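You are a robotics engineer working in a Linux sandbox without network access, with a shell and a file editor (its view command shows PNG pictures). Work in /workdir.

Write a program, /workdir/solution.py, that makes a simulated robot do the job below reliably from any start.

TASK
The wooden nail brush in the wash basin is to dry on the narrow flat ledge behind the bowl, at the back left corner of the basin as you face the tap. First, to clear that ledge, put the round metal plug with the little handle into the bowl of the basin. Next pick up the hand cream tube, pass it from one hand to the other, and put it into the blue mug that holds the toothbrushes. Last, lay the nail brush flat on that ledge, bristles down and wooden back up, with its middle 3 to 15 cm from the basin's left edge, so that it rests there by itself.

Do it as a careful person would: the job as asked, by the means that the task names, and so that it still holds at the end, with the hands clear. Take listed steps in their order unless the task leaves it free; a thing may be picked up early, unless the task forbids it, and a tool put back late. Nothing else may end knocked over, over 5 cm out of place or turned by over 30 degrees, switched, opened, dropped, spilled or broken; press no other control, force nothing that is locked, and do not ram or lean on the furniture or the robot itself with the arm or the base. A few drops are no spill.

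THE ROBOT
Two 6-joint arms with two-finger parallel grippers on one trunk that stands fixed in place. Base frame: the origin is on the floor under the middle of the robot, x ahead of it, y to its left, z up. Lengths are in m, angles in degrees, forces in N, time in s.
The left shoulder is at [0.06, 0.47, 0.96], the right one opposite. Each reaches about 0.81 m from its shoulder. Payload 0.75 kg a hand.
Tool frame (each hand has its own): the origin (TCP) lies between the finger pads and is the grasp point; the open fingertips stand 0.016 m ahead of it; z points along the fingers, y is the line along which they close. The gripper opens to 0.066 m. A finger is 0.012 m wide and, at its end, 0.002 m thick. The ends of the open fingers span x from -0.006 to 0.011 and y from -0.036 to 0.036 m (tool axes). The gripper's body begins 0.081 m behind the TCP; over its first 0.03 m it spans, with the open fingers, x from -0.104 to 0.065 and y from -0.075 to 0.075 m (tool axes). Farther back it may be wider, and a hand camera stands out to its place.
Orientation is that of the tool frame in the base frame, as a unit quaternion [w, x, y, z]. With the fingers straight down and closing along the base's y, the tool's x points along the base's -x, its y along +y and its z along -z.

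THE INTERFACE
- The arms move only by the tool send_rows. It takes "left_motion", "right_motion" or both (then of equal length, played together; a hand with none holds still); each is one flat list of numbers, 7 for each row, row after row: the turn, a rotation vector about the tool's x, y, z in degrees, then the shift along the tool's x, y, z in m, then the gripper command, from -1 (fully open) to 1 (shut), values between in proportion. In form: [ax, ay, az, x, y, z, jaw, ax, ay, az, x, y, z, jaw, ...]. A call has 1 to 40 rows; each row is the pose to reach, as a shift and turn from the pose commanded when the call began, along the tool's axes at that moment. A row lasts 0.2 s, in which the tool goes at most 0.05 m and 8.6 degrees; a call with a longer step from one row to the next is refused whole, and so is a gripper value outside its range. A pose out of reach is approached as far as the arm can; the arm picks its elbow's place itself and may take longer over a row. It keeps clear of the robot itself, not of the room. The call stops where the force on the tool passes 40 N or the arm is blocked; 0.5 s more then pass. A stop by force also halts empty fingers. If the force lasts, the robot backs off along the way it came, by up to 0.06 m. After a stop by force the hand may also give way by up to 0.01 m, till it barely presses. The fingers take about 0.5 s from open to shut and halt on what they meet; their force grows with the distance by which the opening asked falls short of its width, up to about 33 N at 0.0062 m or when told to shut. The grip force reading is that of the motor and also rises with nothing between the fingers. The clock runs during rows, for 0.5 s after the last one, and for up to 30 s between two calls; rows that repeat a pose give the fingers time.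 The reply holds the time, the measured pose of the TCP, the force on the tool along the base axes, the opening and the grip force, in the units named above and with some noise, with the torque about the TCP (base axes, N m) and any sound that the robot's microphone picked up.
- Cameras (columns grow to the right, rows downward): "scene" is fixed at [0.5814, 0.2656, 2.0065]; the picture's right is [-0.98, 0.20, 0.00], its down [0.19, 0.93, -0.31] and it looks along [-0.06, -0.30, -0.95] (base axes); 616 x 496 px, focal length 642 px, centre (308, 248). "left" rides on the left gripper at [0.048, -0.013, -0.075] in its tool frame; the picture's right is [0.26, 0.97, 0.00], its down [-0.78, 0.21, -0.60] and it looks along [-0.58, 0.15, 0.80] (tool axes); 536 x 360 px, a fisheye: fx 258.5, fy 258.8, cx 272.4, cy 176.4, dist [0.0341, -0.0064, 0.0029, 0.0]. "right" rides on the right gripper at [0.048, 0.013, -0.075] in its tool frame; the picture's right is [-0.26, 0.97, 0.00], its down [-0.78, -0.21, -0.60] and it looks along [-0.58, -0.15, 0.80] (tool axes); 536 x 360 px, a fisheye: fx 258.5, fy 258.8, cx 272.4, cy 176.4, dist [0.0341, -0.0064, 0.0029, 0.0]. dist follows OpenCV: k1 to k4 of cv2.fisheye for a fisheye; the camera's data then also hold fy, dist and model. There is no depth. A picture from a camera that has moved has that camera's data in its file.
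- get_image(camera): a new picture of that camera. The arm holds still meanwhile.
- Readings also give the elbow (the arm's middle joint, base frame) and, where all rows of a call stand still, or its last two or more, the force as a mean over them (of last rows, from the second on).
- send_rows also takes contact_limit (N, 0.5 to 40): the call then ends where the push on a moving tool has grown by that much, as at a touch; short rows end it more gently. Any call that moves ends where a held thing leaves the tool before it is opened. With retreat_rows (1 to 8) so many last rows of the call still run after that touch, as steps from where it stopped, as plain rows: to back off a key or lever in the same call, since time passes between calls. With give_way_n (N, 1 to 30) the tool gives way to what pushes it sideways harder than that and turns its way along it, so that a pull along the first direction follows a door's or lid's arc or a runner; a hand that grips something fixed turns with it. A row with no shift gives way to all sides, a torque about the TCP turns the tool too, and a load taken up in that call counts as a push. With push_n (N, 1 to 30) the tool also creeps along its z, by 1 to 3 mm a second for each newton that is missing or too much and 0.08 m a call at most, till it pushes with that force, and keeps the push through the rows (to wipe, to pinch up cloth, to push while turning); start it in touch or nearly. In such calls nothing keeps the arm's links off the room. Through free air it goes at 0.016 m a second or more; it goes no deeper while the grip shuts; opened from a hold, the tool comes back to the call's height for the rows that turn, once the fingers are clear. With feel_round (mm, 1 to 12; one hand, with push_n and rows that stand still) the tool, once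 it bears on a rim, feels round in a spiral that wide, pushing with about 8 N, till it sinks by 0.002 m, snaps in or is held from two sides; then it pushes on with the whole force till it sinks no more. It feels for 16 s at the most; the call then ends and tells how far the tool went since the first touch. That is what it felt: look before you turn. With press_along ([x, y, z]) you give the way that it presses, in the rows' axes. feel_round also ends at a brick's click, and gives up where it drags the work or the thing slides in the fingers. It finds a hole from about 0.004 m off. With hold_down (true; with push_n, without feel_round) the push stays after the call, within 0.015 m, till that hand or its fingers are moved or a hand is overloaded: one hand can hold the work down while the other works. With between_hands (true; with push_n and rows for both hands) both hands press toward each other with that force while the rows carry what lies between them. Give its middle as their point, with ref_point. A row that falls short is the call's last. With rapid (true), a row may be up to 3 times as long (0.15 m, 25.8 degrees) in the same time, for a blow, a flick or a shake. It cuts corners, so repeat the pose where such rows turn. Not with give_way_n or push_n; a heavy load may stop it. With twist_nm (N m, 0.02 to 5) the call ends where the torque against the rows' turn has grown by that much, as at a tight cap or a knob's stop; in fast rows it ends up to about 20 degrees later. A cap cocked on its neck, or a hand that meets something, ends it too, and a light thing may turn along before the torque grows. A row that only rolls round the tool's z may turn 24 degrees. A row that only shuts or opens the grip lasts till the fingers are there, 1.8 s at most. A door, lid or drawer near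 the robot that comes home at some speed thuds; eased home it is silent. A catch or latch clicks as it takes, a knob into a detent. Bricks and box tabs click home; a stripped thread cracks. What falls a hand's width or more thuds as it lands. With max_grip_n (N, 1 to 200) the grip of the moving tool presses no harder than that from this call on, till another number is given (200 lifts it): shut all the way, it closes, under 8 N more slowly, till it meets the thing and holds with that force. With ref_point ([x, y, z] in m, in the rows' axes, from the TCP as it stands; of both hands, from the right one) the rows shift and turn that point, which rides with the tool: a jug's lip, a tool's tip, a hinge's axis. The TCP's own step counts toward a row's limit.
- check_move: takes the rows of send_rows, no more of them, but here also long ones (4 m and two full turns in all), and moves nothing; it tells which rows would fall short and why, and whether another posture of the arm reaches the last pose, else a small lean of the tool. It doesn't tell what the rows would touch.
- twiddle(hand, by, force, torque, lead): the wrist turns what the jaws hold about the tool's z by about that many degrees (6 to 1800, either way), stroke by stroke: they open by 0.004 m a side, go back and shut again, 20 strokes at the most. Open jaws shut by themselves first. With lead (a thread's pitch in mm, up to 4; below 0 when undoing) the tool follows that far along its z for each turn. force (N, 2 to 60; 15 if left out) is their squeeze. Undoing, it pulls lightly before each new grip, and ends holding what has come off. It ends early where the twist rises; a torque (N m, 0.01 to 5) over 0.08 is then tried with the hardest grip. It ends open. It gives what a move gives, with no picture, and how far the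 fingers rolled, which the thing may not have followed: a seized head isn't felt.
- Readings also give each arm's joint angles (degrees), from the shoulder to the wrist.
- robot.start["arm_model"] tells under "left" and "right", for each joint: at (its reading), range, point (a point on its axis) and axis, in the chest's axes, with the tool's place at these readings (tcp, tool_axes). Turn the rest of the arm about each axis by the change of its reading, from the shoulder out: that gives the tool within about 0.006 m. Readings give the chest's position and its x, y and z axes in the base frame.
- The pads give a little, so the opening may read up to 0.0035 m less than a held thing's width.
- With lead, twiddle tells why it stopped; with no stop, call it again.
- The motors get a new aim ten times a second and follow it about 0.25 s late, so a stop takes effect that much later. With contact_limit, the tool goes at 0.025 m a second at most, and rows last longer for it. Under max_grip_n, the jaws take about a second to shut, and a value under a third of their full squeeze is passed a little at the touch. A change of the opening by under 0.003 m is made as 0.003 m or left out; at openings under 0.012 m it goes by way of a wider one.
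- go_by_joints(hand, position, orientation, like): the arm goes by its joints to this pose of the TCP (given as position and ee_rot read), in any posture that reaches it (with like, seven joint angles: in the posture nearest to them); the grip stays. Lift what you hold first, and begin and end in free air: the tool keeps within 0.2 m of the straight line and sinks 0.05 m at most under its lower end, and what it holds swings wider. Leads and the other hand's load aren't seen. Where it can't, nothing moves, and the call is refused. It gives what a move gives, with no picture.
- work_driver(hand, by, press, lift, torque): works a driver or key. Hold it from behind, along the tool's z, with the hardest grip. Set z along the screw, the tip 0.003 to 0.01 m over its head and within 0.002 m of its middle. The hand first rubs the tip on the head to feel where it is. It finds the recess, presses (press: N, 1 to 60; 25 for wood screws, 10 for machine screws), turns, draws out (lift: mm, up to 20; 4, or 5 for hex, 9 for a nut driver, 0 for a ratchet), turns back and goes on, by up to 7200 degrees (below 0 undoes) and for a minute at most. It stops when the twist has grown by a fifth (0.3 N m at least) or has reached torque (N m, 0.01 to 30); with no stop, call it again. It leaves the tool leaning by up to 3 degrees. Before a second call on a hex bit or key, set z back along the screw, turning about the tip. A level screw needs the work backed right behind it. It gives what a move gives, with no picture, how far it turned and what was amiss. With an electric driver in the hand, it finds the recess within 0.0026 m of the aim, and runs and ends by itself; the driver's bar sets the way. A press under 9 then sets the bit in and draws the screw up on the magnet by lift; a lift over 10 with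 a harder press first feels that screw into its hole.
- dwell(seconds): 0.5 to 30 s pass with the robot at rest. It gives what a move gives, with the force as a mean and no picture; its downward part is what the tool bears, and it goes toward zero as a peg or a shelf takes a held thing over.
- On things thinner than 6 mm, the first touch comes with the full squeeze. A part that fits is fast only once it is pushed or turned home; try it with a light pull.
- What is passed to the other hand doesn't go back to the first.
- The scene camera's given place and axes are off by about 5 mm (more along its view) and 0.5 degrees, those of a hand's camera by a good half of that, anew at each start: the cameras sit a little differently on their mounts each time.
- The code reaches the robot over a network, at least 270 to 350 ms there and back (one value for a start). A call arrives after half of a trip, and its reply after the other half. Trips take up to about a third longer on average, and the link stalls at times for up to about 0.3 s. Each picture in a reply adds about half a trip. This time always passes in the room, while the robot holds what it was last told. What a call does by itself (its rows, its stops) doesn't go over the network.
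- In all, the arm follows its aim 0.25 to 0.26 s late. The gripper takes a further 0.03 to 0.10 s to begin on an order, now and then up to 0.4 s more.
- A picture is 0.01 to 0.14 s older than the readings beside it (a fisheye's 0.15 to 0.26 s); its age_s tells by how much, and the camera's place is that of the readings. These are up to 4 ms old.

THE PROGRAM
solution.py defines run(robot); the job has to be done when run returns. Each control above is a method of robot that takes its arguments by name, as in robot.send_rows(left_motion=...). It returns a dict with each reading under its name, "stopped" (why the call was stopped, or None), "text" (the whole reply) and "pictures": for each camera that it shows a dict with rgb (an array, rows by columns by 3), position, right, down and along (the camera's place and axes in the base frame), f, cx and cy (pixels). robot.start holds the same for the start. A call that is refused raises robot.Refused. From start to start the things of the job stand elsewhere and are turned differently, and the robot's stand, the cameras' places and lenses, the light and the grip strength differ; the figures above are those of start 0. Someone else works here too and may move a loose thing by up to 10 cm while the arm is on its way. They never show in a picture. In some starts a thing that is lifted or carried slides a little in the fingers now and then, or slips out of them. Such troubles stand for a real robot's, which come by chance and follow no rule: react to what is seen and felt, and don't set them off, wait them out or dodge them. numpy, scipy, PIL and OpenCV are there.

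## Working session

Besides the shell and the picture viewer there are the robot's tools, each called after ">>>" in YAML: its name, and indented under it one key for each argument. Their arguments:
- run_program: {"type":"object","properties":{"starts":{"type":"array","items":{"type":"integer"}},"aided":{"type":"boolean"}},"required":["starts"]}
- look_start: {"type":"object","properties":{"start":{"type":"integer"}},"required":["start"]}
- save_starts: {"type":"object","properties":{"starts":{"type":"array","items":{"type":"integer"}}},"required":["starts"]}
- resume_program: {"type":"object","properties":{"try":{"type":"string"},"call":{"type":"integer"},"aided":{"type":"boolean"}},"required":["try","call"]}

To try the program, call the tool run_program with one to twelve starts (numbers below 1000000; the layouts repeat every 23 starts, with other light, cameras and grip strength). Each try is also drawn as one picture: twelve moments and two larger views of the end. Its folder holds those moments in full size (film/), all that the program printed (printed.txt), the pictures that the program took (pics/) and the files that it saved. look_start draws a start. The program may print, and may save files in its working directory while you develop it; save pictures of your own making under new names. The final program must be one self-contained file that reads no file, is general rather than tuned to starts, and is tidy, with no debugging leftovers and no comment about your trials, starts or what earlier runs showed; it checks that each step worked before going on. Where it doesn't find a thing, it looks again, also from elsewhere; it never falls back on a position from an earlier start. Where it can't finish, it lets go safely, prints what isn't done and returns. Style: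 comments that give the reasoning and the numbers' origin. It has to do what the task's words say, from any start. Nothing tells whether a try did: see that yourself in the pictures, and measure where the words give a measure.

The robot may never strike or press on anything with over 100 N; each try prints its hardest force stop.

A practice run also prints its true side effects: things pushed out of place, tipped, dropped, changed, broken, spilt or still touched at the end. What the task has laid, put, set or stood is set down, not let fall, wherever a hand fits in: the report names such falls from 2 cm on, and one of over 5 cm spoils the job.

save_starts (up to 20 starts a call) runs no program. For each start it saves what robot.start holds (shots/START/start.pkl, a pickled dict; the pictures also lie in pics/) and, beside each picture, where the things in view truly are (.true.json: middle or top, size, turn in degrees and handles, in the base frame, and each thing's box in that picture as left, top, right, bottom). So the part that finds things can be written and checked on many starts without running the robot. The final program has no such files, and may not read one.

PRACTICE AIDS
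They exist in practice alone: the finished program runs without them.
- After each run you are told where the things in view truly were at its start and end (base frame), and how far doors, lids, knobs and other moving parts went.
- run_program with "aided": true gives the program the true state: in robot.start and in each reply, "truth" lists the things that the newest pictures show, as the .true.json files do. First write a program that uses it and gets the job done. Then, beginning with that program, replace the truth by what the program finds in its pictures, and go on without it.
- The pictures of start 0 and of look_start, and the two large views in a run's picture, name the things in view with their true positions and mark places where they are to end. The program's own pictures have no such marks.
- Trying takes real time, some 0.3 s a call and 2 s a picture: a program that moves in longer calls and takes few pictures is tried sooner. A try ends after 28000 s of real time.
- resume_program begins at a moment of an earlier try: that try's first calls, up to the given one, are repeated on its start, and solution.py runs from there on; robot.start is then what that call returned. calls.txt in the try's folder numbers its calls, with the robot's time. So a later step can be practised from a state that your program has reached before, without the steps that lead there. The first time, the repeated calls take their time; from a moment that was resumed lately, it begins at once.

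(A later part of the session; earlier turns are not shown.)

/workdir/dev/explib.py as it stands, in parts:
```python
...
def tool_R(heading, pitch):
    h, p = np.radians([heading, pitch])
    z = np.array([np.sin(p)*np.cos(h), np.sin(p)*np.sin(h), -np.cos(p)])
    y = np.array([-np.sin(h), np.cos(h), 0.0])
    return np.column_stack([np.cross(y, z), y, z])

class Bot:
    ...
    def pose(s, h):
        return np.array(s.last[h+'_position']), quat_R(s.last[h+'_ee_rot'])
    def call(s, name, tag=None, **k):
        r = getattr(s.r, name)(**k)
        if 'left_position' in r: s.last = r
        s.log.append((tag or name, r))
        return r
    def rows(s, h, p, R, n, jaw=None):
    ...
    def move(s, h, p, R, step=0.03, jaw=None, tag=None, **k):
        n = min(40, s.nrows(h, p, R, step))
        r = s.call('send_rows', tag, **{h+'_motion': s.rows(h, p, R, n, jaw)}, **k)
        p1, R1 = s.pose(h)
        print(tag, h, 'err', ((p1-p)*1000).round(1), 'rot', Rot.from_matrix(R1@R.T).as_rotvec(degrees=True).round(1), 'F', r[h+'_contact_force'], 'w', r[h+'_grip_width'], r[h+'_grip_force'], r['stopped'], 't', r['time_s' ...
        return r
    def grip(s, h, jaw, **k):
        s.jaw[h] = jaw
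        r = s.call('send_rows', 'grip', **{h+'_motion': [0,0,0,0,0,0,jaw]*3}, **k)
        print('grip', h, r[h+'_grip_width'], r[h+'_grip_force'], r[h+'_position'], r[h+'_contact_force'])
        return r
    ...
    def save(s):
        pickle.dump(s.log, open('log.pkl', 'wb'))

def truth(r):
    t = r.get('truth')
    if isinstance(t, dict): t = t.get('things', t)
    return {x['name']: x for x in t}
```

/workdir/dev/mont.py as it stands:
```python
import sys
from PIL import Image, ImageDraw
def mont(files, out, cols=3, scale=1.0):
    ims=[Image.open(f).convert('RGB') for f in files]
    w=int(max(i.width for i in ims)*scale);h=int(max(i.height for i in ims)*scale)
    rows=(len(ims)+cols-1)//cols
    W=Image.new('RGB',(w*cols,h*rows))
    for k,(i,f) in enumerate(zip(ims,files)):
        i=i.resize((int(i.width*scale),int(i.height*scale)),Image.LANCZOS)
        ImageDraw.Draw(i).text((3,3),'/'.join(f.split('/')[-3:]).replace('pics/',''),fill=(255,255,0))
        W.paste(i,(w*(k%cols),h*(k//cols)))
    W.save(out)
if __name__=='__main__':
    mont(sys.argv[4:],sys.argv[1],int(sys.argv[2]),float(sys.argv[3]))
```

View /tmp/a.png

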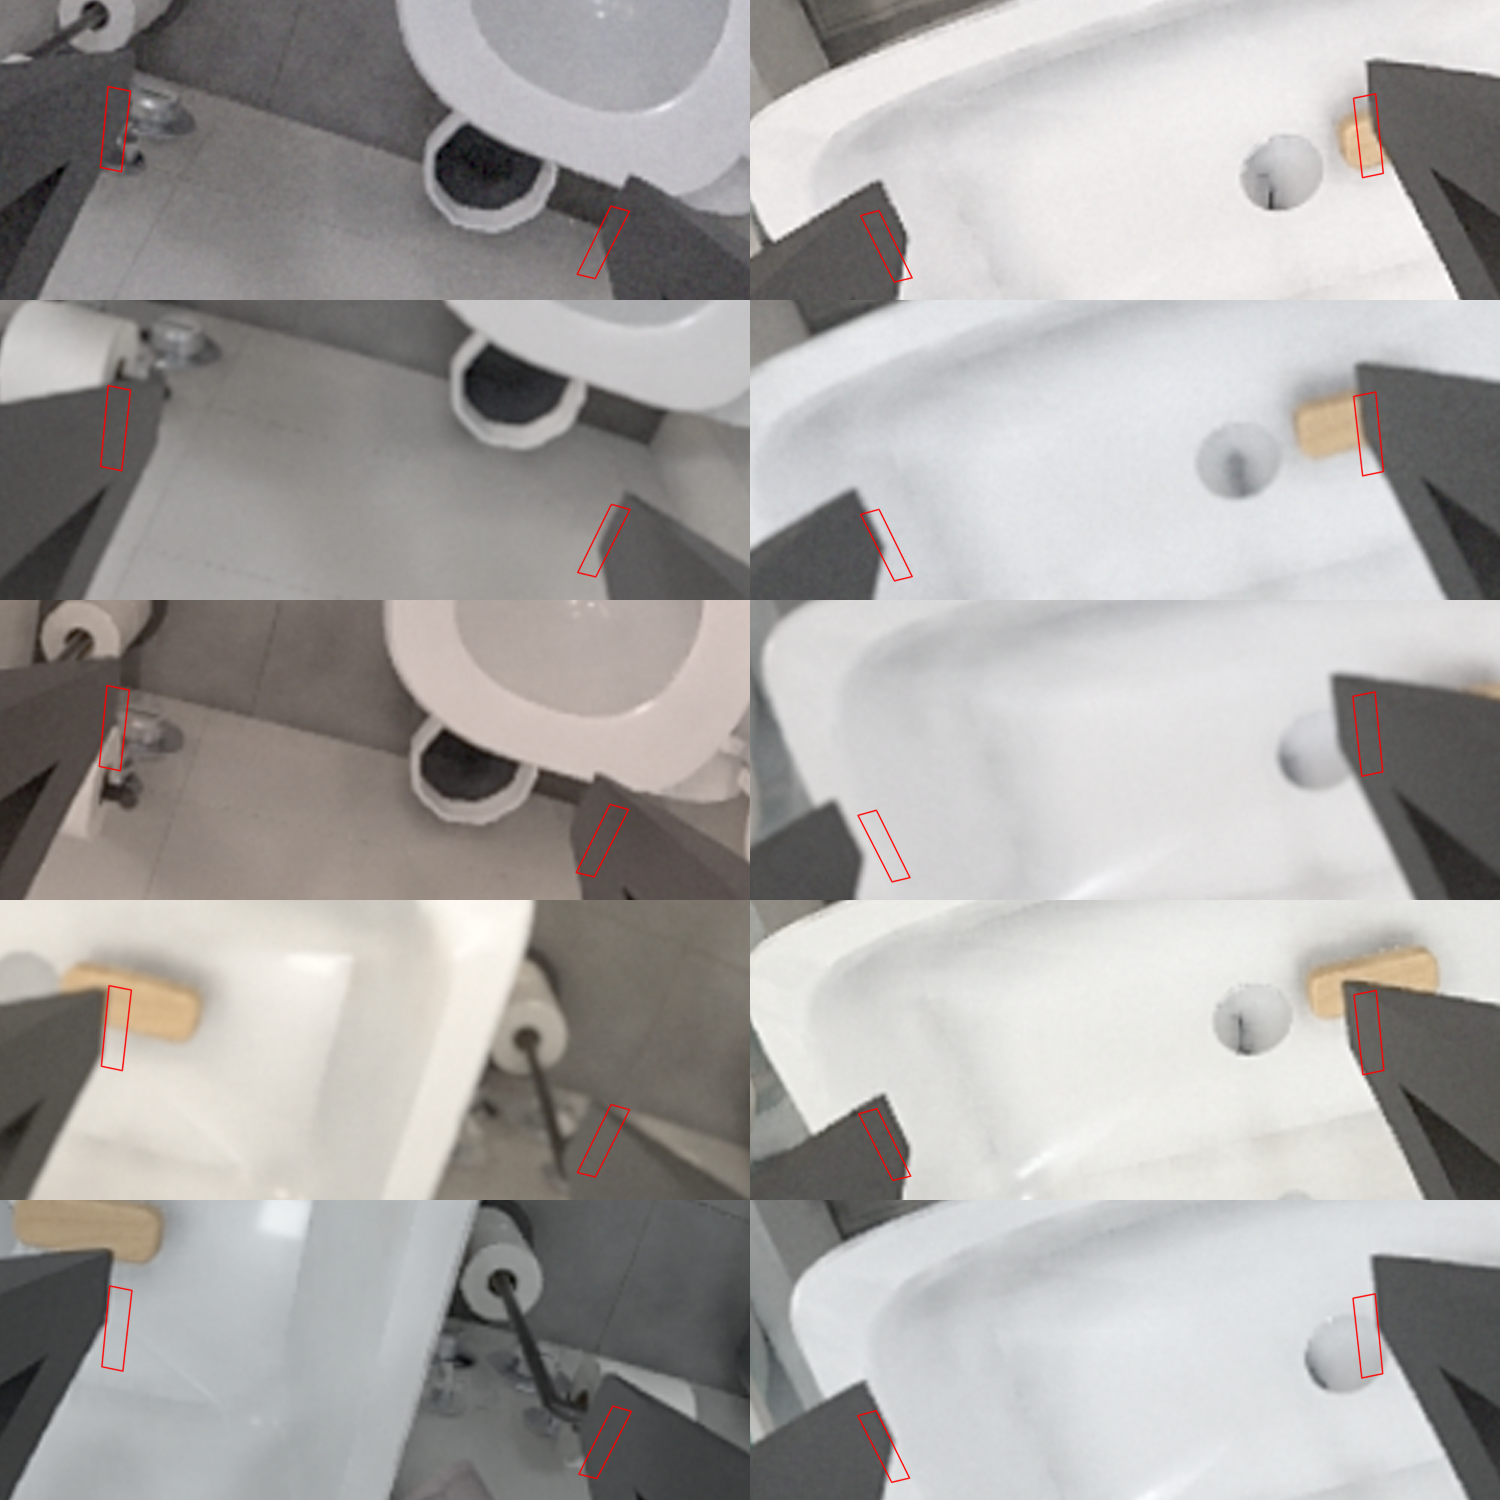

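```bash
cd /workdir/dev
cat >> explib.py <<'EOF'

def Rz(a): return Rot.from_euler('z', a, degrees=True).as_matrix()
def Ry(a): return Rot.from_euler('y', a, degrees=True).as_matrix()
L1, L2, L3, OFF = 0.3059, 0.3, 0.2, 11.3
def shoulder(h): return np.array([0.06, 0.47 if h == 'left' else -0.47, 0.96])
def ik(h, p, R):
    w = np.array(p) - L3*R[:,2] - shoulder(h)
    a1 = np.degrees(np.arctan2(w[1], w[0])); r = np.hypot(w[0], w[1]); d = np.linalg.norm(w)
    if d > L1+L2: return []
    be = np.degrees(np.arccos((L1**2+d*d-L2**2)/(2*L1*d))); ga = np.degrees(np.arccos((L2**2+d*d-L1**2)/(2*L2*d)))
    line = np.degrees(np.arctan2(r, w[2])); a2 = line-be-OFF; fore = line+ga
    M = (Rz(a1)@Ry(fore)).T@R
    a5 = np.degrees(np.arccos(np.clip(M[2,2],-1,1))); a4 = np.degrees(np.arctan2(M[1,2],M[0,2])); a6 = np.degrees(np.arctan2(M[2,1],-M[2,0]))
    wr = lambda a: (a+180)%360-180
    return [np.array([a1,a2,fore-a2,a4,a5,a6]), np.array([a1,a2,fore-a2,wr(a4+180),-a5,wr(a6+180)])]
def like(h, a):
    s = -1 if h == 'left' else 1
    return [float(v) for v in (s*a[0], a[1], 0, a[2], s*a[3], a[4], s*a[5])]
def joints(b, h):
    q = b.last[h+'_joint angles']; s = -1 if h == 'left' else 1
    return np.array([s*q[0], q[1], q[3], s*q[4], q[5], s*q[6]])
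def goj(b, h, p, R, k):
    a = ik(h, p, R)[k]; q = Rot.from_matrix(R).as_quat()
    r = b.call('go_by_joints', hand=h, position=[float(v) for v in p], orientation=[float(v) for v in (q[3], *q[:3])], like=like(h, a))
    print('goj', h, a.round(), joints(b, h).round(), ((b.pose(h)[0]-p)*1000).round(1), r['time_s'], r['stopped'])
FLIP = np.diag([-1., -1, 1])
EOF
cat > e2.py <<'EOF'
def run(robot):
    b = Bot(robot)
    T = truth(robot.start)
    def look(c, tag):
        r = b.look(c, tag); T.update(truth(r)); return r
    def show(n):
        print('   TRUE', n, T[n]['centre'], T[n].get('yaw'), T[n].get('tilt'), T[n].get('foot_top_z'), 'L', b.last['left_position'], 'R', b.last['right_position'], joints(b,'left').round(), joints(b,'right').round())
    def fine(h, p, R, tag, step=0.02, **k):
        for i in range(3):
            b.move(h, p, R, step=step, tag=tag, **k)
            if np.linalg.norm(b.pose(h)[0]-p) < 0.002: break
    jaw = lambda w: float(np.clip(1-2*w/0.066, -1, 1))
    try:
        by = T['wash basin']['top'][1]
        RR = tool_R(80, 65)@FLIP
        print(ik('right', [0.40,-0.22,1.05], RR))
        k = int(np.argmin([abs(a[3]) + (a[4]<0)*200 for a in ik('right', [0.40,-0.22,1.05], RR)]))
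        goj(b, 'right', [0.36,-0.25,1.08], RR, k)
        R = tool_R(-20, 40)
        for d in (0.16, 0.07, 0.03, 0.0):
            g = np.array(T['plug']['centre'])*[1,1,0] + [0,0,0.835]
            fine('left', g - d*R[:,2], R, f'plug{d}', step=0.03 if d > 0.1 else 0.02, jaw=jaw(0.066 if d > 0.1 else 0.045))
            look('left', f'plug{d}'); show('plug')
        b.grip('left', 1.0); look('left', 'plugheld'); show('plug')
        b.move('left', g + [0,0,0.03], R, step=0.01, tag='lift'); look('left', 'plugheld'); show('plug')
        b.move('left', g + [-0.14,0,0.03], R, tag='back')
        R = tool_R(-35, 40)
        g = np.array([0.49, by-0.01, 0.835-0.106])
        b.move('left', g + [0,0,0.1], R, tag='over'); look('left', 'plugheld'); show('plug')
        fine('left', g + [0,0,0.002], R, 'down'); look('left', 'plugheld'); show('plug')
        b.grip('left', jaw(0.045))
        b.move('left', g + [-0.02,0.02,0.17], R, tag='up', jaw=-1); look('left', 'plugdown'); show('plug')
        R = tool_R(-38, 50)
        for d in (0.15, 0.08, 0.04, 0.0):
            g = np.array(T['cream tube']['centre'])*[1,1,0] + [0,0,0.850]
            fine('left', g - d*tool_R(-38,65)[:,2], R, f'tube{d}')
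            look('left', f'tube{d}'); show('cream tube')
        b.grip('left', 1.0); look('left', 'tubeheld'); show('cream tube')
        b.move('left', g + [0,0,0.025], R, step=0.01, tag='lift'); look('left', 'tubeheld'); show('cream tube')
        b.move('left', g + [-0.16,0.03,0.05], R, tag='back'); look('left', 'tubeheld'); show('cream tube')
        psi = (T['cream tube']['yaw'] + 38 + 90 + 20) % 180 - 90 - 20
        hl = -90 - psi/2 + 10; hr = hl + 180 + psi
        print('psi', psi, hl, hr)
        R = tool_R(hl, 50); g = np.array([0.43, 0.0, 0.92])
        b.move('left', g, R, tag='hand'); look('left', 'tubeheld'); show('cream tube')
        RR = tool_R(hr, 65)@FLIP
        for d in (0.12, 0.06, 0.03, 0.0):
            look('scene', 'handover')
            c = np.array(T['cream tube']['centre']); top = c + [0,0,0.0625-0.014]
            fine('right', top - d*RR[:,2], RR, f'take{d}', jaw=jaw(0.066 if d > 0.1 else 0.04))
            look('right', f'take{d}'); show('cream tube')
        b.grip('right', 1.0); look('right', 'both'); show('cream tube')
        b.grip('left', -1.0); look('right', 'rheld'); show('cream tube')
        b.move('left', g - 0.15*R[:,2], R, tag='away'); look('right', 'rheld'); look('left', 'rheld'); show('cream tube')
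        b.move('left', [0.36, 0.3, 1.05], tool_R(-60, 40), tag='away')
        RR = tool_R(2, 65)@FLIP
        m = np.array([0.686, by-0.215+0.012, 1.05])
        cur = joints(b, 'right')
        k = int(np.argmin([np.abs(a-cur).max() for a in ik('right', m - [0.12,0,0], RR)]))
        goj(b, 'right', m - [0.12,0,0], RR, k); look('right', 'mug'); show('cream tube')
        fine('right', m, RR, 'mug'); look('right', 'mug'); show('cream tube')
        c = np.array(T['cream tube']['centre'])
        m[:2] += m[:2] - c[:2]
        for z in (1.04, 1.02, 1.0, 0.98, 0.96, 0.945, 0.932):
            m[2] = z
            b.move('right', m, RR, step=0.005, tag=f'in{z}'); look('right', 'in'); show('cream tube'); show('toothbrush'); show('toothbrush mug')
        b.grip('right', jaw(0.03)); look('right', 'rel'); show('cream tube')
        b.move('right', m - 0.12*RR[:,2] + [0,0,0.03], RR, step=0.02, tag='out'); look('right', 'rel'); look('scene', 'rel'); show('cream tube')
        b.move('right', [0.42, -0.35, 1.1], RR, tag='out')
        R = tool_R(-90, 33)
        for d in (0.17, 0.08, 0.03, 0.0):
            g = np.array(T['nail brush']['centre'])*[1,1,0] + [0,0,0.735]
            fine('left', g - d*R[:,2], R, f'brush{d}', step=0.025)
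            look('left', f'brush{d}'); show('nail brush')
        b.grip('left', 1.0); look('left', 'brushheld'); show('nail brush')
        b.move('left', g + [0,0,0.13], R, step=0.02, tag='lift'); look('left', 'brushheld'); show('nail brush')
        R = tool_R(-45, 33); g = np.array([0.672, by+0.205, 0.735+0.106])
        b.move('left', g + [0,0,0.025], R, tag='over'); look('left', 'brushheld'); show('nail brush')
        fine('left', g, R, 'down', step=0.008); look('left', 'brushheld'); show('nail brush')
        b.grip('left', -1.0)
        b.move('left', g - 0.15*R[:,2], R, tag='away'); look('left', 'brushdown'); show('nail brush')
    finally:
        b.save()
EOF
cat explib.py e2.py > ../solution.py
```

```text
(no output)
```

>>> run_program:
  starts: [7]
  aided: true

```text
start 7: the program crashed; ended at 89 s after 72 calls; force stops 0; side effects: basin cream is still touched; picture: runs/004_start7/film.png
truly, at the start (base frame, m): plug middle [0.663, 0.189, 0.824], turned 98.0 degrees; wash basin top [0.467, -0.057, 0.706], turned -90.0 degrees; cream tube middle [0.687, 0.121, 0.874], turned 16.0 degrees; toothbrush mug middle [0.686, -0.272, 0.865], turned -90.0 degrees; nail brush middle [0.46, 0.03, 0.723], turned -90.0 degrees; basin ledge top [0.682, 0.153, 0.812], turned -90.0 degrees; basin tap middle [0.663, -0.057, 0.925], turned to -0.0 degrees (shut 0.0, open 28.0)
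truly, at the end (base frame, m): plug middle [0.485, -0.075, 0.718], turned 83.0 degrees; wash basin top [0.467, -0.057, 0.706], turned -90.0 degrees; cream tube middle [0.427, 0.006, 0.96], turned -52.0 degrees; toothbrush mug middle [0.686, -0.272, 0.865], turned -90.0 degrees; nail brush middle [0.46, 0.03, 0.723], turned -90.0 degrees; basin ledge top [0.682, 0.153, 0.812], turned -90.0 degrees; sea breeze hand soap pump middle [0.682, 0.031, 0.974], slid to -0.0 (shut 0.0, open 0.012); basin tap middle [0.663, -0.057, 0.925], turned to -0.0 degrees (shut 0.0, open 28.0); soap dispenser middle [0.688, 0.031, 0.879], turned -90.0 degrees; hand towel loop middle [0.703, 0.326, 1.033], turned -90.0 degrees; extractor fan switch middle [0.729, 0.403, 1.14], turned to -0.0 degrees (shut 0.0, open 7.0); toothbrush middle [0.68, -0.286, 0.899], turned -90.0 degrees; toothbrush middle [0.692, -0.286, 0.9], turned -90.0 degrees
truly, parts that move: basin tap turns from 0 (shut) to 28 (open) degrees: -0 at the start, -0 to -0 on the way, -0 at the end; sea breeze hand soap pump slides from 0 (shut) to 12 (open) mm: -0 at the start, -0 to -0 on the way, -0 at the end; extractor fan switch turns from 0 (shut) to 7 (open) degrees: -0 at the start, -0 to -0 on the way, -0 at the end
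0.9327] R [0.4599, -0.0375, 1.0328] [-38.  38.  71. -54.  60.  93.] [30. 57. 24. 66. 99. 95.]
take0.03 right err [ 1.9 -0.9 -2.5] rot [-0.2  0.2 -0. ] F [34.2, 19.8, 2.4] w 0.04 0.0 None t 73.9
take0.03 right err [ 0.1  0.3 -0.6] rot [-0.1  0.1 -0.1] F [33.5, 19.8, 2.0] w 0.04 0.2 None t 75.0
   TRUE cream tube [0.428, 0.007, 0.958] -52.0 6 [0.894, 1.023] L [0.4299, 0.0039, 0.9325] R [0.4441, -0.0147, 1.0196] [-38.  38.  71. -54.  60.  93.] [32. 55. 30. 65. 95. 92.]
take0.0 right err [-1.2  0.6 -1.3] rot [-0.2 -0.  -0. ] F [32.9, 21.0, 0.6] w 0.04 0.0 None t 77.2
   TRUE cream tube [0.428, 0.006, 0.958] -52.0 6 [0.893, 1.023] L [0.4299, 0.0038, 0.9323] R [0.4268, 0.0076, 1.0052] [-38.  38.  71. -54.  60.  93.] [35. 54. 36. 65. 91. 90.]
grip right 0.0096 33.1 [0.4267, 0.0075, 1.0052] [28.5, 17.8, 0.3]
   TRUE cream tube [0.428, 0.006, 0.958] -52.0 5 [0.894, 1.023] L [0.4294, 0.0036, 0.9322] R [0.4267, 0.0075, 1.0052] [-38.  38.  71. -54.  60.  93.] [35. 54. 36. 65. 91. 90.]
grip left 0.0656 0.1 [0.4294, 0.0035, 0.9323] [-2.4, 0.4, -0.1]
   TRUE cream tube [0.428, 0.006, 0.959] -52.0 5 [0.894, 1.023] L [0.4294, 0.0035, 0.9323] R [0.4264, 0.0076, 1.0055] [-38.  38.  71. -54.  60.  93.] [35. 54. 36. 65. 91. 90.]
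away left err [  1.6  -3.1 -17.7] rot [0.5 1.9 0.1] F [-1.6, 0.4, -8.8] w 0.0656 0.1 None t 84.6
   TRUE cream tube [0.427, 0.006, 0.959] -52.0 5 [0.895, 1.024] L [0.4633, 0.1074, 0.9987] R [0.4264, 0.0077, 1.006] [-26.  31.  71. -51.  76.  91.] [35. 54. 36. 65. 91. 90.]
away left err [ 1.4 -2.1  9.7] rot [-0.9 -1.1 -0.5] F [12.1, -2.6, 4.9] w 0.0656 0.1 None t 88.0
Traceback (most recent call last):
  File "solution.py", line 142, in run
    goj(b, 'right', m - [0.12,0,0], RR, k); look('right', 'mug'); show('cream tube')
    ~~~^^^^^^^^^^^^^^^^^^^^^^^^^^^^^^^^^^^
  File "solution.py", line 80, in goj
    r = b.call('go_by_joints', hand=h, position=[float(v) for v in p], orientation=[float(v) for v in (q[3], *q[:3])], like=like(h, a))
  File "solution.py", line 21, in call
    r = getattr(s.r, name)(**k)
Refused: it found no way there; nothing moved
```

```bash
cd /workdir/runs/004_start7; cut -c1-170 printed.txt | head -72; python3 /workdir/dev/mont.py /tmp/a.png 4 0.75 $(ls pics/*left.png pics/*right.png | grep -v 000_ )
```

```text
[array([ 13.04649788,  -2.7700583 , 118.02470574,  74.52737204,
        59.92092272,  74.10205516]), array([  13.04649788,   -2.7700583 ,  118.02470574, -105.47262796,
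        -59.92092272, -105.89794484])]
goj right [  9. -13. 123.  71.  65.  79.] [  9. -12. 123.  70.  66.  78.] [ 1.9  1.6 -9.2] 2.4 None
plug0.16 left err [-4.   4.1 -4. ] rot [1.5 0.7 0.1] F [-13.5, 8.4, -1.7] w 0.066 0.0 None t 7.2
plug0.16 left err [ 0.6 -1.9 -0.5] rot [ 0.2 -0.1 -0. ] F [-14.2, 5.8, -0.5] w 0.066 0.0 None t 8.5
plug0.16 left err [ 1.8 -0.8 -0.2] rot [-0.1 -0.  -0.2] F [-7.1, 3.0, 0.9] w 0.066 0.0 None t 9.5
   TRUE plug [0.663, 0.189, 0.824] 98.0 0 [0.812, 0.836] L [0.5682, 0.2234, 0.9574] R [0.3616, -0.2496, 1.0701] [-28.  20.  92.  10.  29. -14.] [  9. -12. 123.  71.  66. 
plug0.07 left err [-1.   0.6 -0.7] rot [-0.2 -0.1  0.1] F [-16.7, 8.6, 1.6] w 0.045 0.2 None t 11.8
   TRUE plug [0.663, 0.189, 0.824] 98.0 0 [0.812, 0.836] L [0.6197, 0.205, 0.8879] R [0.3614, -0.2497, 1.0702] [-27.  35.  81.  10.  24. -15.] [  9. -12. 123.  71.  66.  
plug0.03 left err [-0.9  0.1  0.1] rot [-0.2 -0.1 -0. ] F [-19.1, 9.2, 2.9] w 0.045 0.1 None t 13.8
   TRUE plug [0.663, 0.189, 0.824] 98.0 0 [0.812, 0.836] L [0.644, 0.1957, 0.8581] R [0.3614, -0.2498, 1.0702] [-26.  43.  73.  10.  25. -14.] [  9. -12. 123.  71.  66.  
plug0.0 left err [-0.2  0.6  0.6] rot [-0.   0.1 -0.1] F [-22.8, 10.6, 2.5] w 0.045 0.1 None t 15.5
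   TRUE plug [0.663, 0.189, 0.824] 98.0 0 [0.812, 0.836] L [0.6628, 0.1896, 0.8356] R [0.3613, -0.2498, 1.0703] [-26.  49.  66.   9.  26. -12.] [  9. -12. 123.  71.  66. 
grip left 0.0164 33.1 [0.6635, 0.1898, 0.836] [-10.3, 4.1, 2.9]
   TRUE plug [0.662, 0.185, 0.824] 98.0 0 [0.812, 0.836] L [0.6635, 0.1898, 0.836] R [0.3612, -0.2499, 1.0704] [-26.  49.  66.   9.  26. -12.] [  9. -12. 123.  71.  66.  
lift left err [ -1.9   2.7 -28.2] rot [1.1 1.9 0.2] F [-4.3, 0.9, -7.6] w 0.0164 33.4 None t 19.6
   TRUE plug [0.658, 0.188, 0.825] 98.0 2 [0.812, 0.838] L [0.6611, 0.1917, 0.8368] R [0.3612, -0.25, 1.0705] [-26.  49.  64.   8.  29. -12.] [  9. -12. 123.  71.  66.  7
back left err [ 6.1 -2.8  7.8] rot [-0.1 -0.8  0.6] F [14.5, -9.7, -5.6] w 0.0164 33.2 None t 21.9
over left err [-2.4  2.2 14.4] rot [-0.2 -1.6 -0.5] F [-14.0, 21.8, 1.7] w 0.0164 33.3 None t 24.6
   TRUE plug [0.483, -0.072, 0.831] 82.0 2 [0.818, 0.844] L [0.4876, -0.0648, 0.8434] R [0.361, -0.2499, 1.0708] [-55.  53.  56.  25.  34. -36.] [  9. -12. 123.  71.  66.
down left err [-0.3 -2.1 -0.2] rot [ 0.2  0.1 -0.2] F [-14.1, 21.9, 9.5] w 0.0164 32.7 None t 27.1
down left err [ 0.  -3.  -0.3] rot [-0.3  0.1 -0.2] F [0.7, -0.6, 1.2] w 0.0164 32.8 None t 28.1
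down left err [-0.5 -1.4 -0.6] rot [-0.5 -0.1  0.2] F [13.7, -23.5, -4.6] w 0.0164 33.0 None t 29.2
   TRUE plug [0.484, -0.075, 0.718] 83.0 0 [0.706, 0.73] L [0.4895, -0.0684, 0.7304] R [0.3609, -0.2499, 1.071] [-55.  67.  50.  29.  27. -42.] [  9. -12. 123.  71.  66. 
grip left 0.0454 0.0 [0.4908, -0.0675, 0.7311] [2.7, -3.8, -0.5]
up left err [  3.4   2.6 -18.9] rot [ 1.7  1.1 -0.5] F [14.9, -20.6, -4.1] w 0.066 0.0 None t 34.6
   TRUE plug [0.485, -0.075, 0.718] 83.0 0 [0.706, 0.73] L [0.4734, -0.0444, 0.8801] R [0.3607, -0.2501, 1.0714] [-55.  46.  62.  20.  38. -32.] [  9. -12. 123.  71.  66.
tube0.15 left err [-3.1 -1.7  3.2] rot [-1.2  0.5 -0.1] F [14.5, -6.1, -7.0] w 0.066 0.0 None t 38.9
tube0.15 left err [-3.   0.7  1.9] rot [-0.2  0.4 -0. ] F [1.3, -0.4, -3.8] w 0.066 0.0 None t 39.9
tube0.15 left err [-0.7  0.8  4. ] rot [-0.3 -0.4  0.2] F [-3.9, 1.5, 0.5] w 0.066 0.0 None t 40.9
   TRUE cream tube [0.687, 0.121, 0.874] 16.0 0 [0.812, 0.937] L [0.5792, 0.2055, 0.9174] R [0.3606, -0.2501, 1.0717] [-23.  25.  98. -56.  14.  65.] [  9. -12. 123.  71.
tube0.08 left err [-0.1  2.7  8.9] rot [-0.2 -1.1  0.4] F [-17.2, 6.6, 2.5] w 0.066 0.0 None t 43.1
tube0.08 left err [ 1.1 -0.6 -0.2] rot [ 0.3  0.5 -0.3] F [-17.9, 6.0, 3.3] w 0.066 0.0 None t 44.3
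   TRUE cream tube [0.687, 0.121, 0.874] 16.0 0 [0.812, 0.937] L [0.631, 0.165, 0.8836] R [0.3606, -0.2499, 1.0719] [-25.  39.  79. -38.  16.  46.] [  9. -12. 123.  71.  
tube0.04 left err [-0.2  0.1  1.7] rot [0.  0.1 0.2] F [-20.9, 10.2, 3.0] w 0.066 0.1 None t 46.1
   TRUE cream tube [0.687, 0.121, 0.874] 16.0 0 [0.812, 0.937] L [0.6582, 0.1434, 0.8686] R [0.3606, -0.2499, 1.072] [-26.  47.  68. -30.  18.  37.] [  9. -12. 123.  71. 
tube0.0 left err [ 0.5 -1.5 -2.3] rot [0.1 0.2 0. ] F [-26.0, 12.9, 3.6] w 0.066 0.1 None t 48.0
tube0.0 left err [ 1.7 -2.5 -1.6] rot [-0.1 -0.2 -0.1] F [0.1, -0.6, 2.0] w 0.066 0.0 None t 49.0
tube0.0 left err [-1.9 -0.7 -8.8] rot [ 0.2  0.5 -0.2] F [19.0, -8.4, -2.0] w 0.066 0.0 None t 50.0
   TRUE cream tube [0.687, 0.121, 0.874] 16.0 0 [0.812, 0.937] L [0.6851, 0.1203, 0.8412] R [0.3605, -0.25, 1.0721] [-27.  57.  53. -23.  23.  29.] [  9. -12. 123.  71.  
grip left 0.0288 32.2 [0.6848, 0.1207, 0.8407] [19.7, -10.1, 0.5]
   TRUE cream tube [0.683, 0.118, 0.875] 12.0 1 [0.812, 0.938] L [0.6848, 0.1207, 0.8407] R [0.3605, -0.25, 1.0722] [-27.  57.  53. -23.  23.  29.] [  9. -12. 123.  71.  
lift left err [ -4.1   3.5 -23.2] rot [0.9 1.7 0. ] F [-4.9, 1.4, -9.4] w 0.0288 32.9 None t 54.4
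   TRUE cream tube [0.682, 0.121, 0.887] 12.0 1 [0.824, 0.95] L [0.6829, 0.1245, 0.8518] R [0.3605, -0.25, 1.0723] [-27.  56.  53. -21.  26.  26.] [  9. -12. 123.  71.  6
back left err [ 3.8 -2.  14.4] rot [-0.4 -1.2 -0.1] F [15.0, -7.1, -5.2] w 0.0289 33.0 None t 56.9
   TRUE cream tube [0.524, 0.152, 0.943] 14.0 8 [0.878, 1.009] L [0.5308, 0.149, 0.9144] R [0.3604, -0.25, 1.0724] [-33.  23. 103. -48.   5.  51.] [  9. -12. 123.  71.  6
psi 52.0 -106.0 126.0
hand left err [-0.8  5.  11.9] rot [-0.6 -1.7  0.7] F [-17.5, 13.6, -0.7] w 0.0286 32.0 None t 60.6
   TRUE cream tube [0.428, 0.008, 0.958] -52.0 6 [0.893, 1.023] L [0.4292, 0.005, 0.9319] R [0.3604, -0.2502, 1.0727] [-38.  38.  72. -54.  59.  93.] [  9. -12. 123.  71.
take0.12 right err [-2.5 -7.2  1.9] rot [-0.5 -0.1 -2.9] F [-8.6, -3.0, 0.2] w 0.066 0.1 None t 64.8
take0.12 right err [-2.7 -7.3  2. ] rot [-0.5 -0.3 -2.8] F [-5.9, -2.5, 2.1] w 0.066 0.1 None t 66.0
take0.12 right err [ -1.1  -6.2 -17.1] rot [-1.3  1.6 -2.4] F [9.4, 2.7, -5.0] w 0.066 0.0 None t 67.2
   TRUE cream tube [0.428, 0.007, 0.959] -52.0 6 [0.894, 1.024] L [0.4295, 0.0042, 0.933] R [0.4908, -0.0862, 1.0401] [-38.  38.  71. -54.  60.  93.] [ 24.  62.  13.  68.
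take0.06 right err [-1.5 -0.1 -4.2] rot [-0.4  0.5  0.1] F [4.2, 1.5, -4.5] w 0.04 0.0 None t 69.6
take0.06 right err [-0.2  1.   3.8] rot [ 0.1 -0.6  0. ] F [-3.7, -2.1, -6.5] w 0.04 0.0 None t 70.6
take0.06 right err [-0.1 -0.5 -0.1] rot [ 0.2 -0.4  0.2] F [26.7, 15.4, 2.9] w 0.04 0.1 None t 71.7
   TRUE cream tube [0.428, 0.007, 0.959] -52.0 6 [0.894, 1.024] L [0.4299, 0.004, 0.9327] R [0.4599, -0.0375, 1.0328] [-38.  38.  71. -54.  60.  93.] [30. 57. 24. 66. 99.
take0.03 right err [ 1.9 -0.9 -2.5] rot [-0.2  0.2 -0. ] F [34.2, 19.8, 2.4] w 0.04 0.0 None t 73.9
take0.03 right err [ 0.1  0.3 -0.6] rot [-0.1  0.1 -0.1] F [33.5, 19.8, 2.0] w 0.04 0.2 None t 75.0
   TRUE cream tube [0.428, 0.007, 0.958] -52.0 6 [0.894, 1.023] L [0.4299, 0.0039, 0.9325] R [0.4441, -0.0147, 1.0196] [-38.  38.  71. -54.  60.  93.] [32. 55. 30. 65. 95
take0.0 right err [-1.2  0.6 -1.3] rot [-0.2 -0.  -0. ] F [32.9, 21.0, 0.6] w 0.04 0.0 None t 77.2
   TRUE cream tube [0.428, 0.006, 0.958] -52.0 6 [0.893, 1.023] L [0.4299, 0.0038, 0.9323] R [0.4268, 0.0076, 1.0052] [-38.  38.  71. -54.  60.  93.] [35. 54. 36. 65. 91.
grip right 0.0096 33.1 [0.4267, 0.0075, 1.0052] [28.5, 17.8, 0.3]
   TRUE cream tube [0.428, 0.006, 0.958] -52.0 5 [0.894, 1.023] L [0.4294, 0.0036, 0.9322] R [0.4267, 0.0075, 1.0052] [-38.  38.  71. -54.  60.  93.] [35. 54. 36. 65. 91.
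grip left 0.0656 0.1 [0.4294, 0.0035, 0.9323] [-2.4, 0.4, -0.1]
   TRUE cream tube [0.428, 0.006, 0.959] -52.0 5 [0.894, 1.023] L [0.4294, 0.0035, 0.9323] R [0.4264, 0.0076, 1.0055] [-38.  38.  71. -54.  60.  93.] [35. 54. 36. 65. 91.
away left err [  1.6  -3.1 -17.7] rot [0.5 1.9 0.1] F [-1.6, 0.4, -8.8] w 0.0656 0.1 None t 84.6
   TRUE cream tube [0.427, 0.006, 0.959] -52.0 5 [0.895, 1.024] L [0.4633, 0.1074, 0.9987] R [0.4264, 0.0077, 1.006] [-26.  31.  71. -51.  76.  91.] [35. 54. 36. 65. 91. 
away left err [ 1.4 -2.1  9.7] rot [-0.9 -1.1 -0.5] F [12.1, -2.6, 4.9] w 0.0656 0.1 None t 88.0
Traceback (most recent call last):
```

View /tmp/a.png

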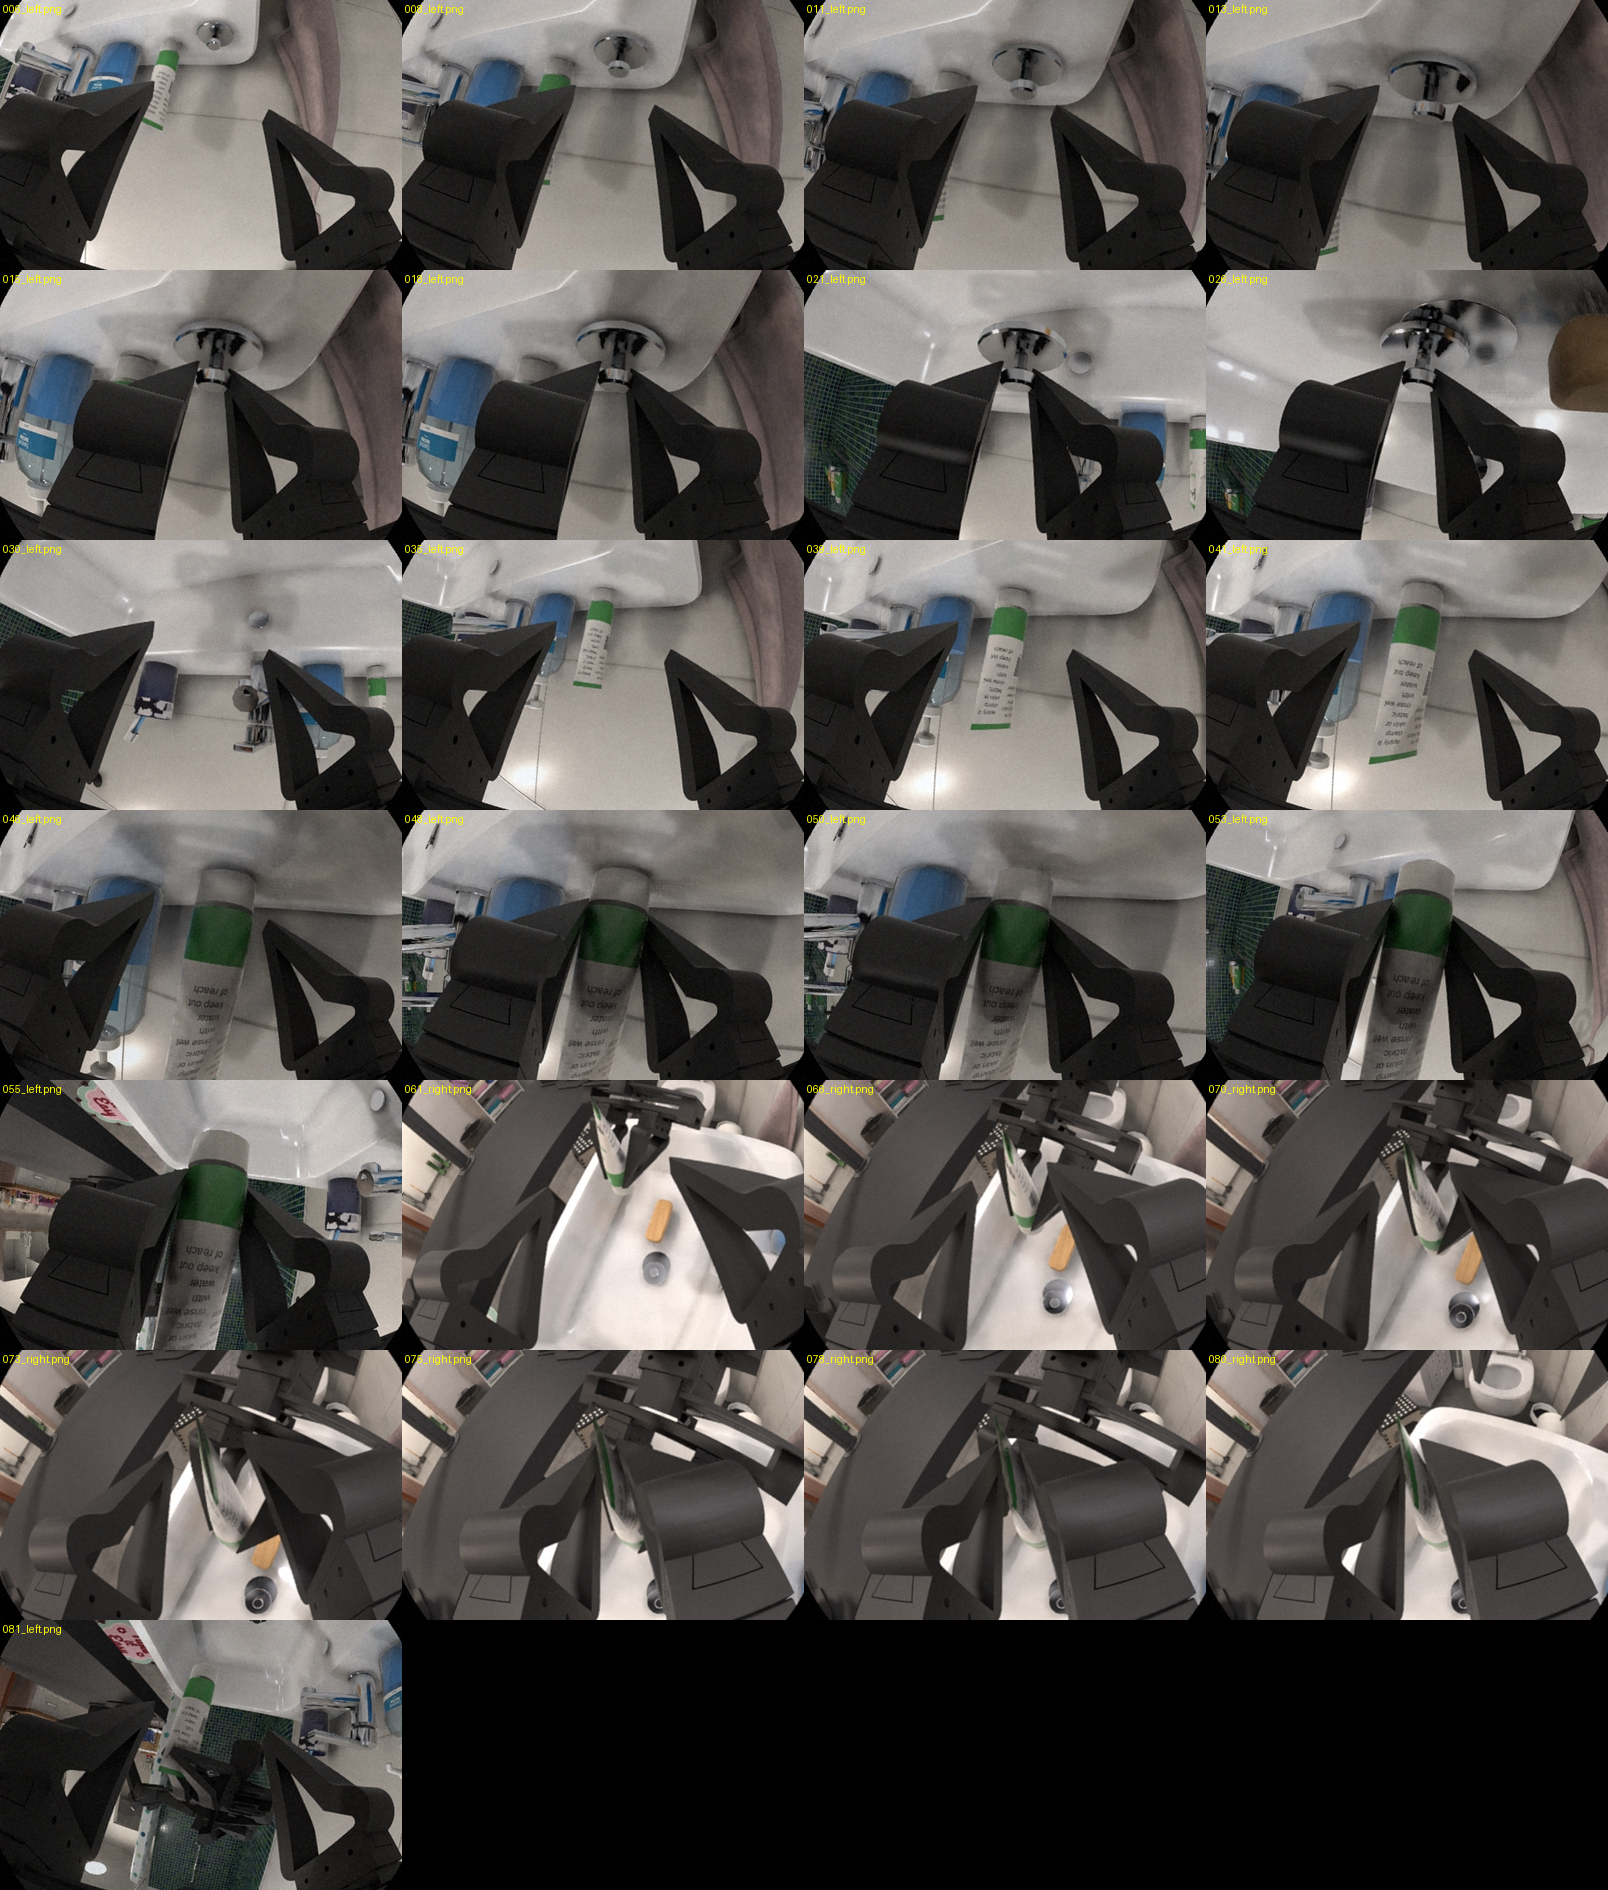

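```bash
cd /workdir/dev
python3 - <<'EOF'
s=open('explib.py').read()
s=s.replace("s.log.append((tag or name, r))","r['args'] = (name, k); s.log.append((tag or name, r))")
open('explib.py','w').write(s)
EOF
cat > e3.py <<'EOF'
def run(robot):
    b = Bot(robot)
    rng = np.random.default_rng(1)
    try:
        goj(b, 'right', [0.36,-0.25,1.08], tool_R(80, 65)@FLIP, 0)
        b.move('left', [0.5,0.25,1.03], tool_R(-35,40))
        base = {'left': (np.array([0.5,0.25,1.03]), -35, 40, np.eye(3)), 'right': (np.array([0.42,-0.2,1.08]), 80, 70, FLIP)}
        cur = {h: np.zeros(5) for h in base}
        for i in range(44):
            sc = [1,1,0.3,0.1][i%4]
            k = {}
            for h,(p,hd,pi,F) in base.items():
                cur[h] = np.clip(cur[h]*(1-sc) + sc*rng.uniform(-1,1,5)*[0.07,0.06,0.05,12,8], -20, 20)
                k[h+'_motion'] = b.rows(h, p+cur[h][:3], tool_R(hd+cur[h][3], pi+cur[h][4])@F, 8 if sc == 1 else 3)
            r = b.call('send_rows', **k)
            if i % 11 == 10: b.call('dwell', seconds=3)
            if r['stopped']: print(r['stopped'])
        # wrist crossing by joints
        def fk(h, a):
            A = Rz(a[0]); R = A@Ry(a[1]+a[2])@Rz(a[3])@Ry(a[4])@Rz(a[5])
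            return shoulder(h) + A@Ry(a[1]+OFF)@[0,0,L1] + A@Ry(a[1]+a[2])@[0,0,L2] + L3*R[:,2], R
        b.move('left', [0.36,0.35,1.05], tool_R(-35,40))
        b.move('right', [0.5,-0.2,1.06], tool_R(50,70)@FLIP)
        a = joints(b,'right'); print(a)
        a[3] = 90; a[5] = 90; a[4] = -18
        p, R = fk('right', a); print(p)
        goj(b, 'right', p, R, 1)
        b.move('right', [0.55,-0.26,1.06], tool_R(0,75)@FLIP); print(joints(b,'right'))
        b.look('right')
    finally:
        b.save()
EOF
cat explib.py e3.py > ../solution.py
```

```text
(no output)
```

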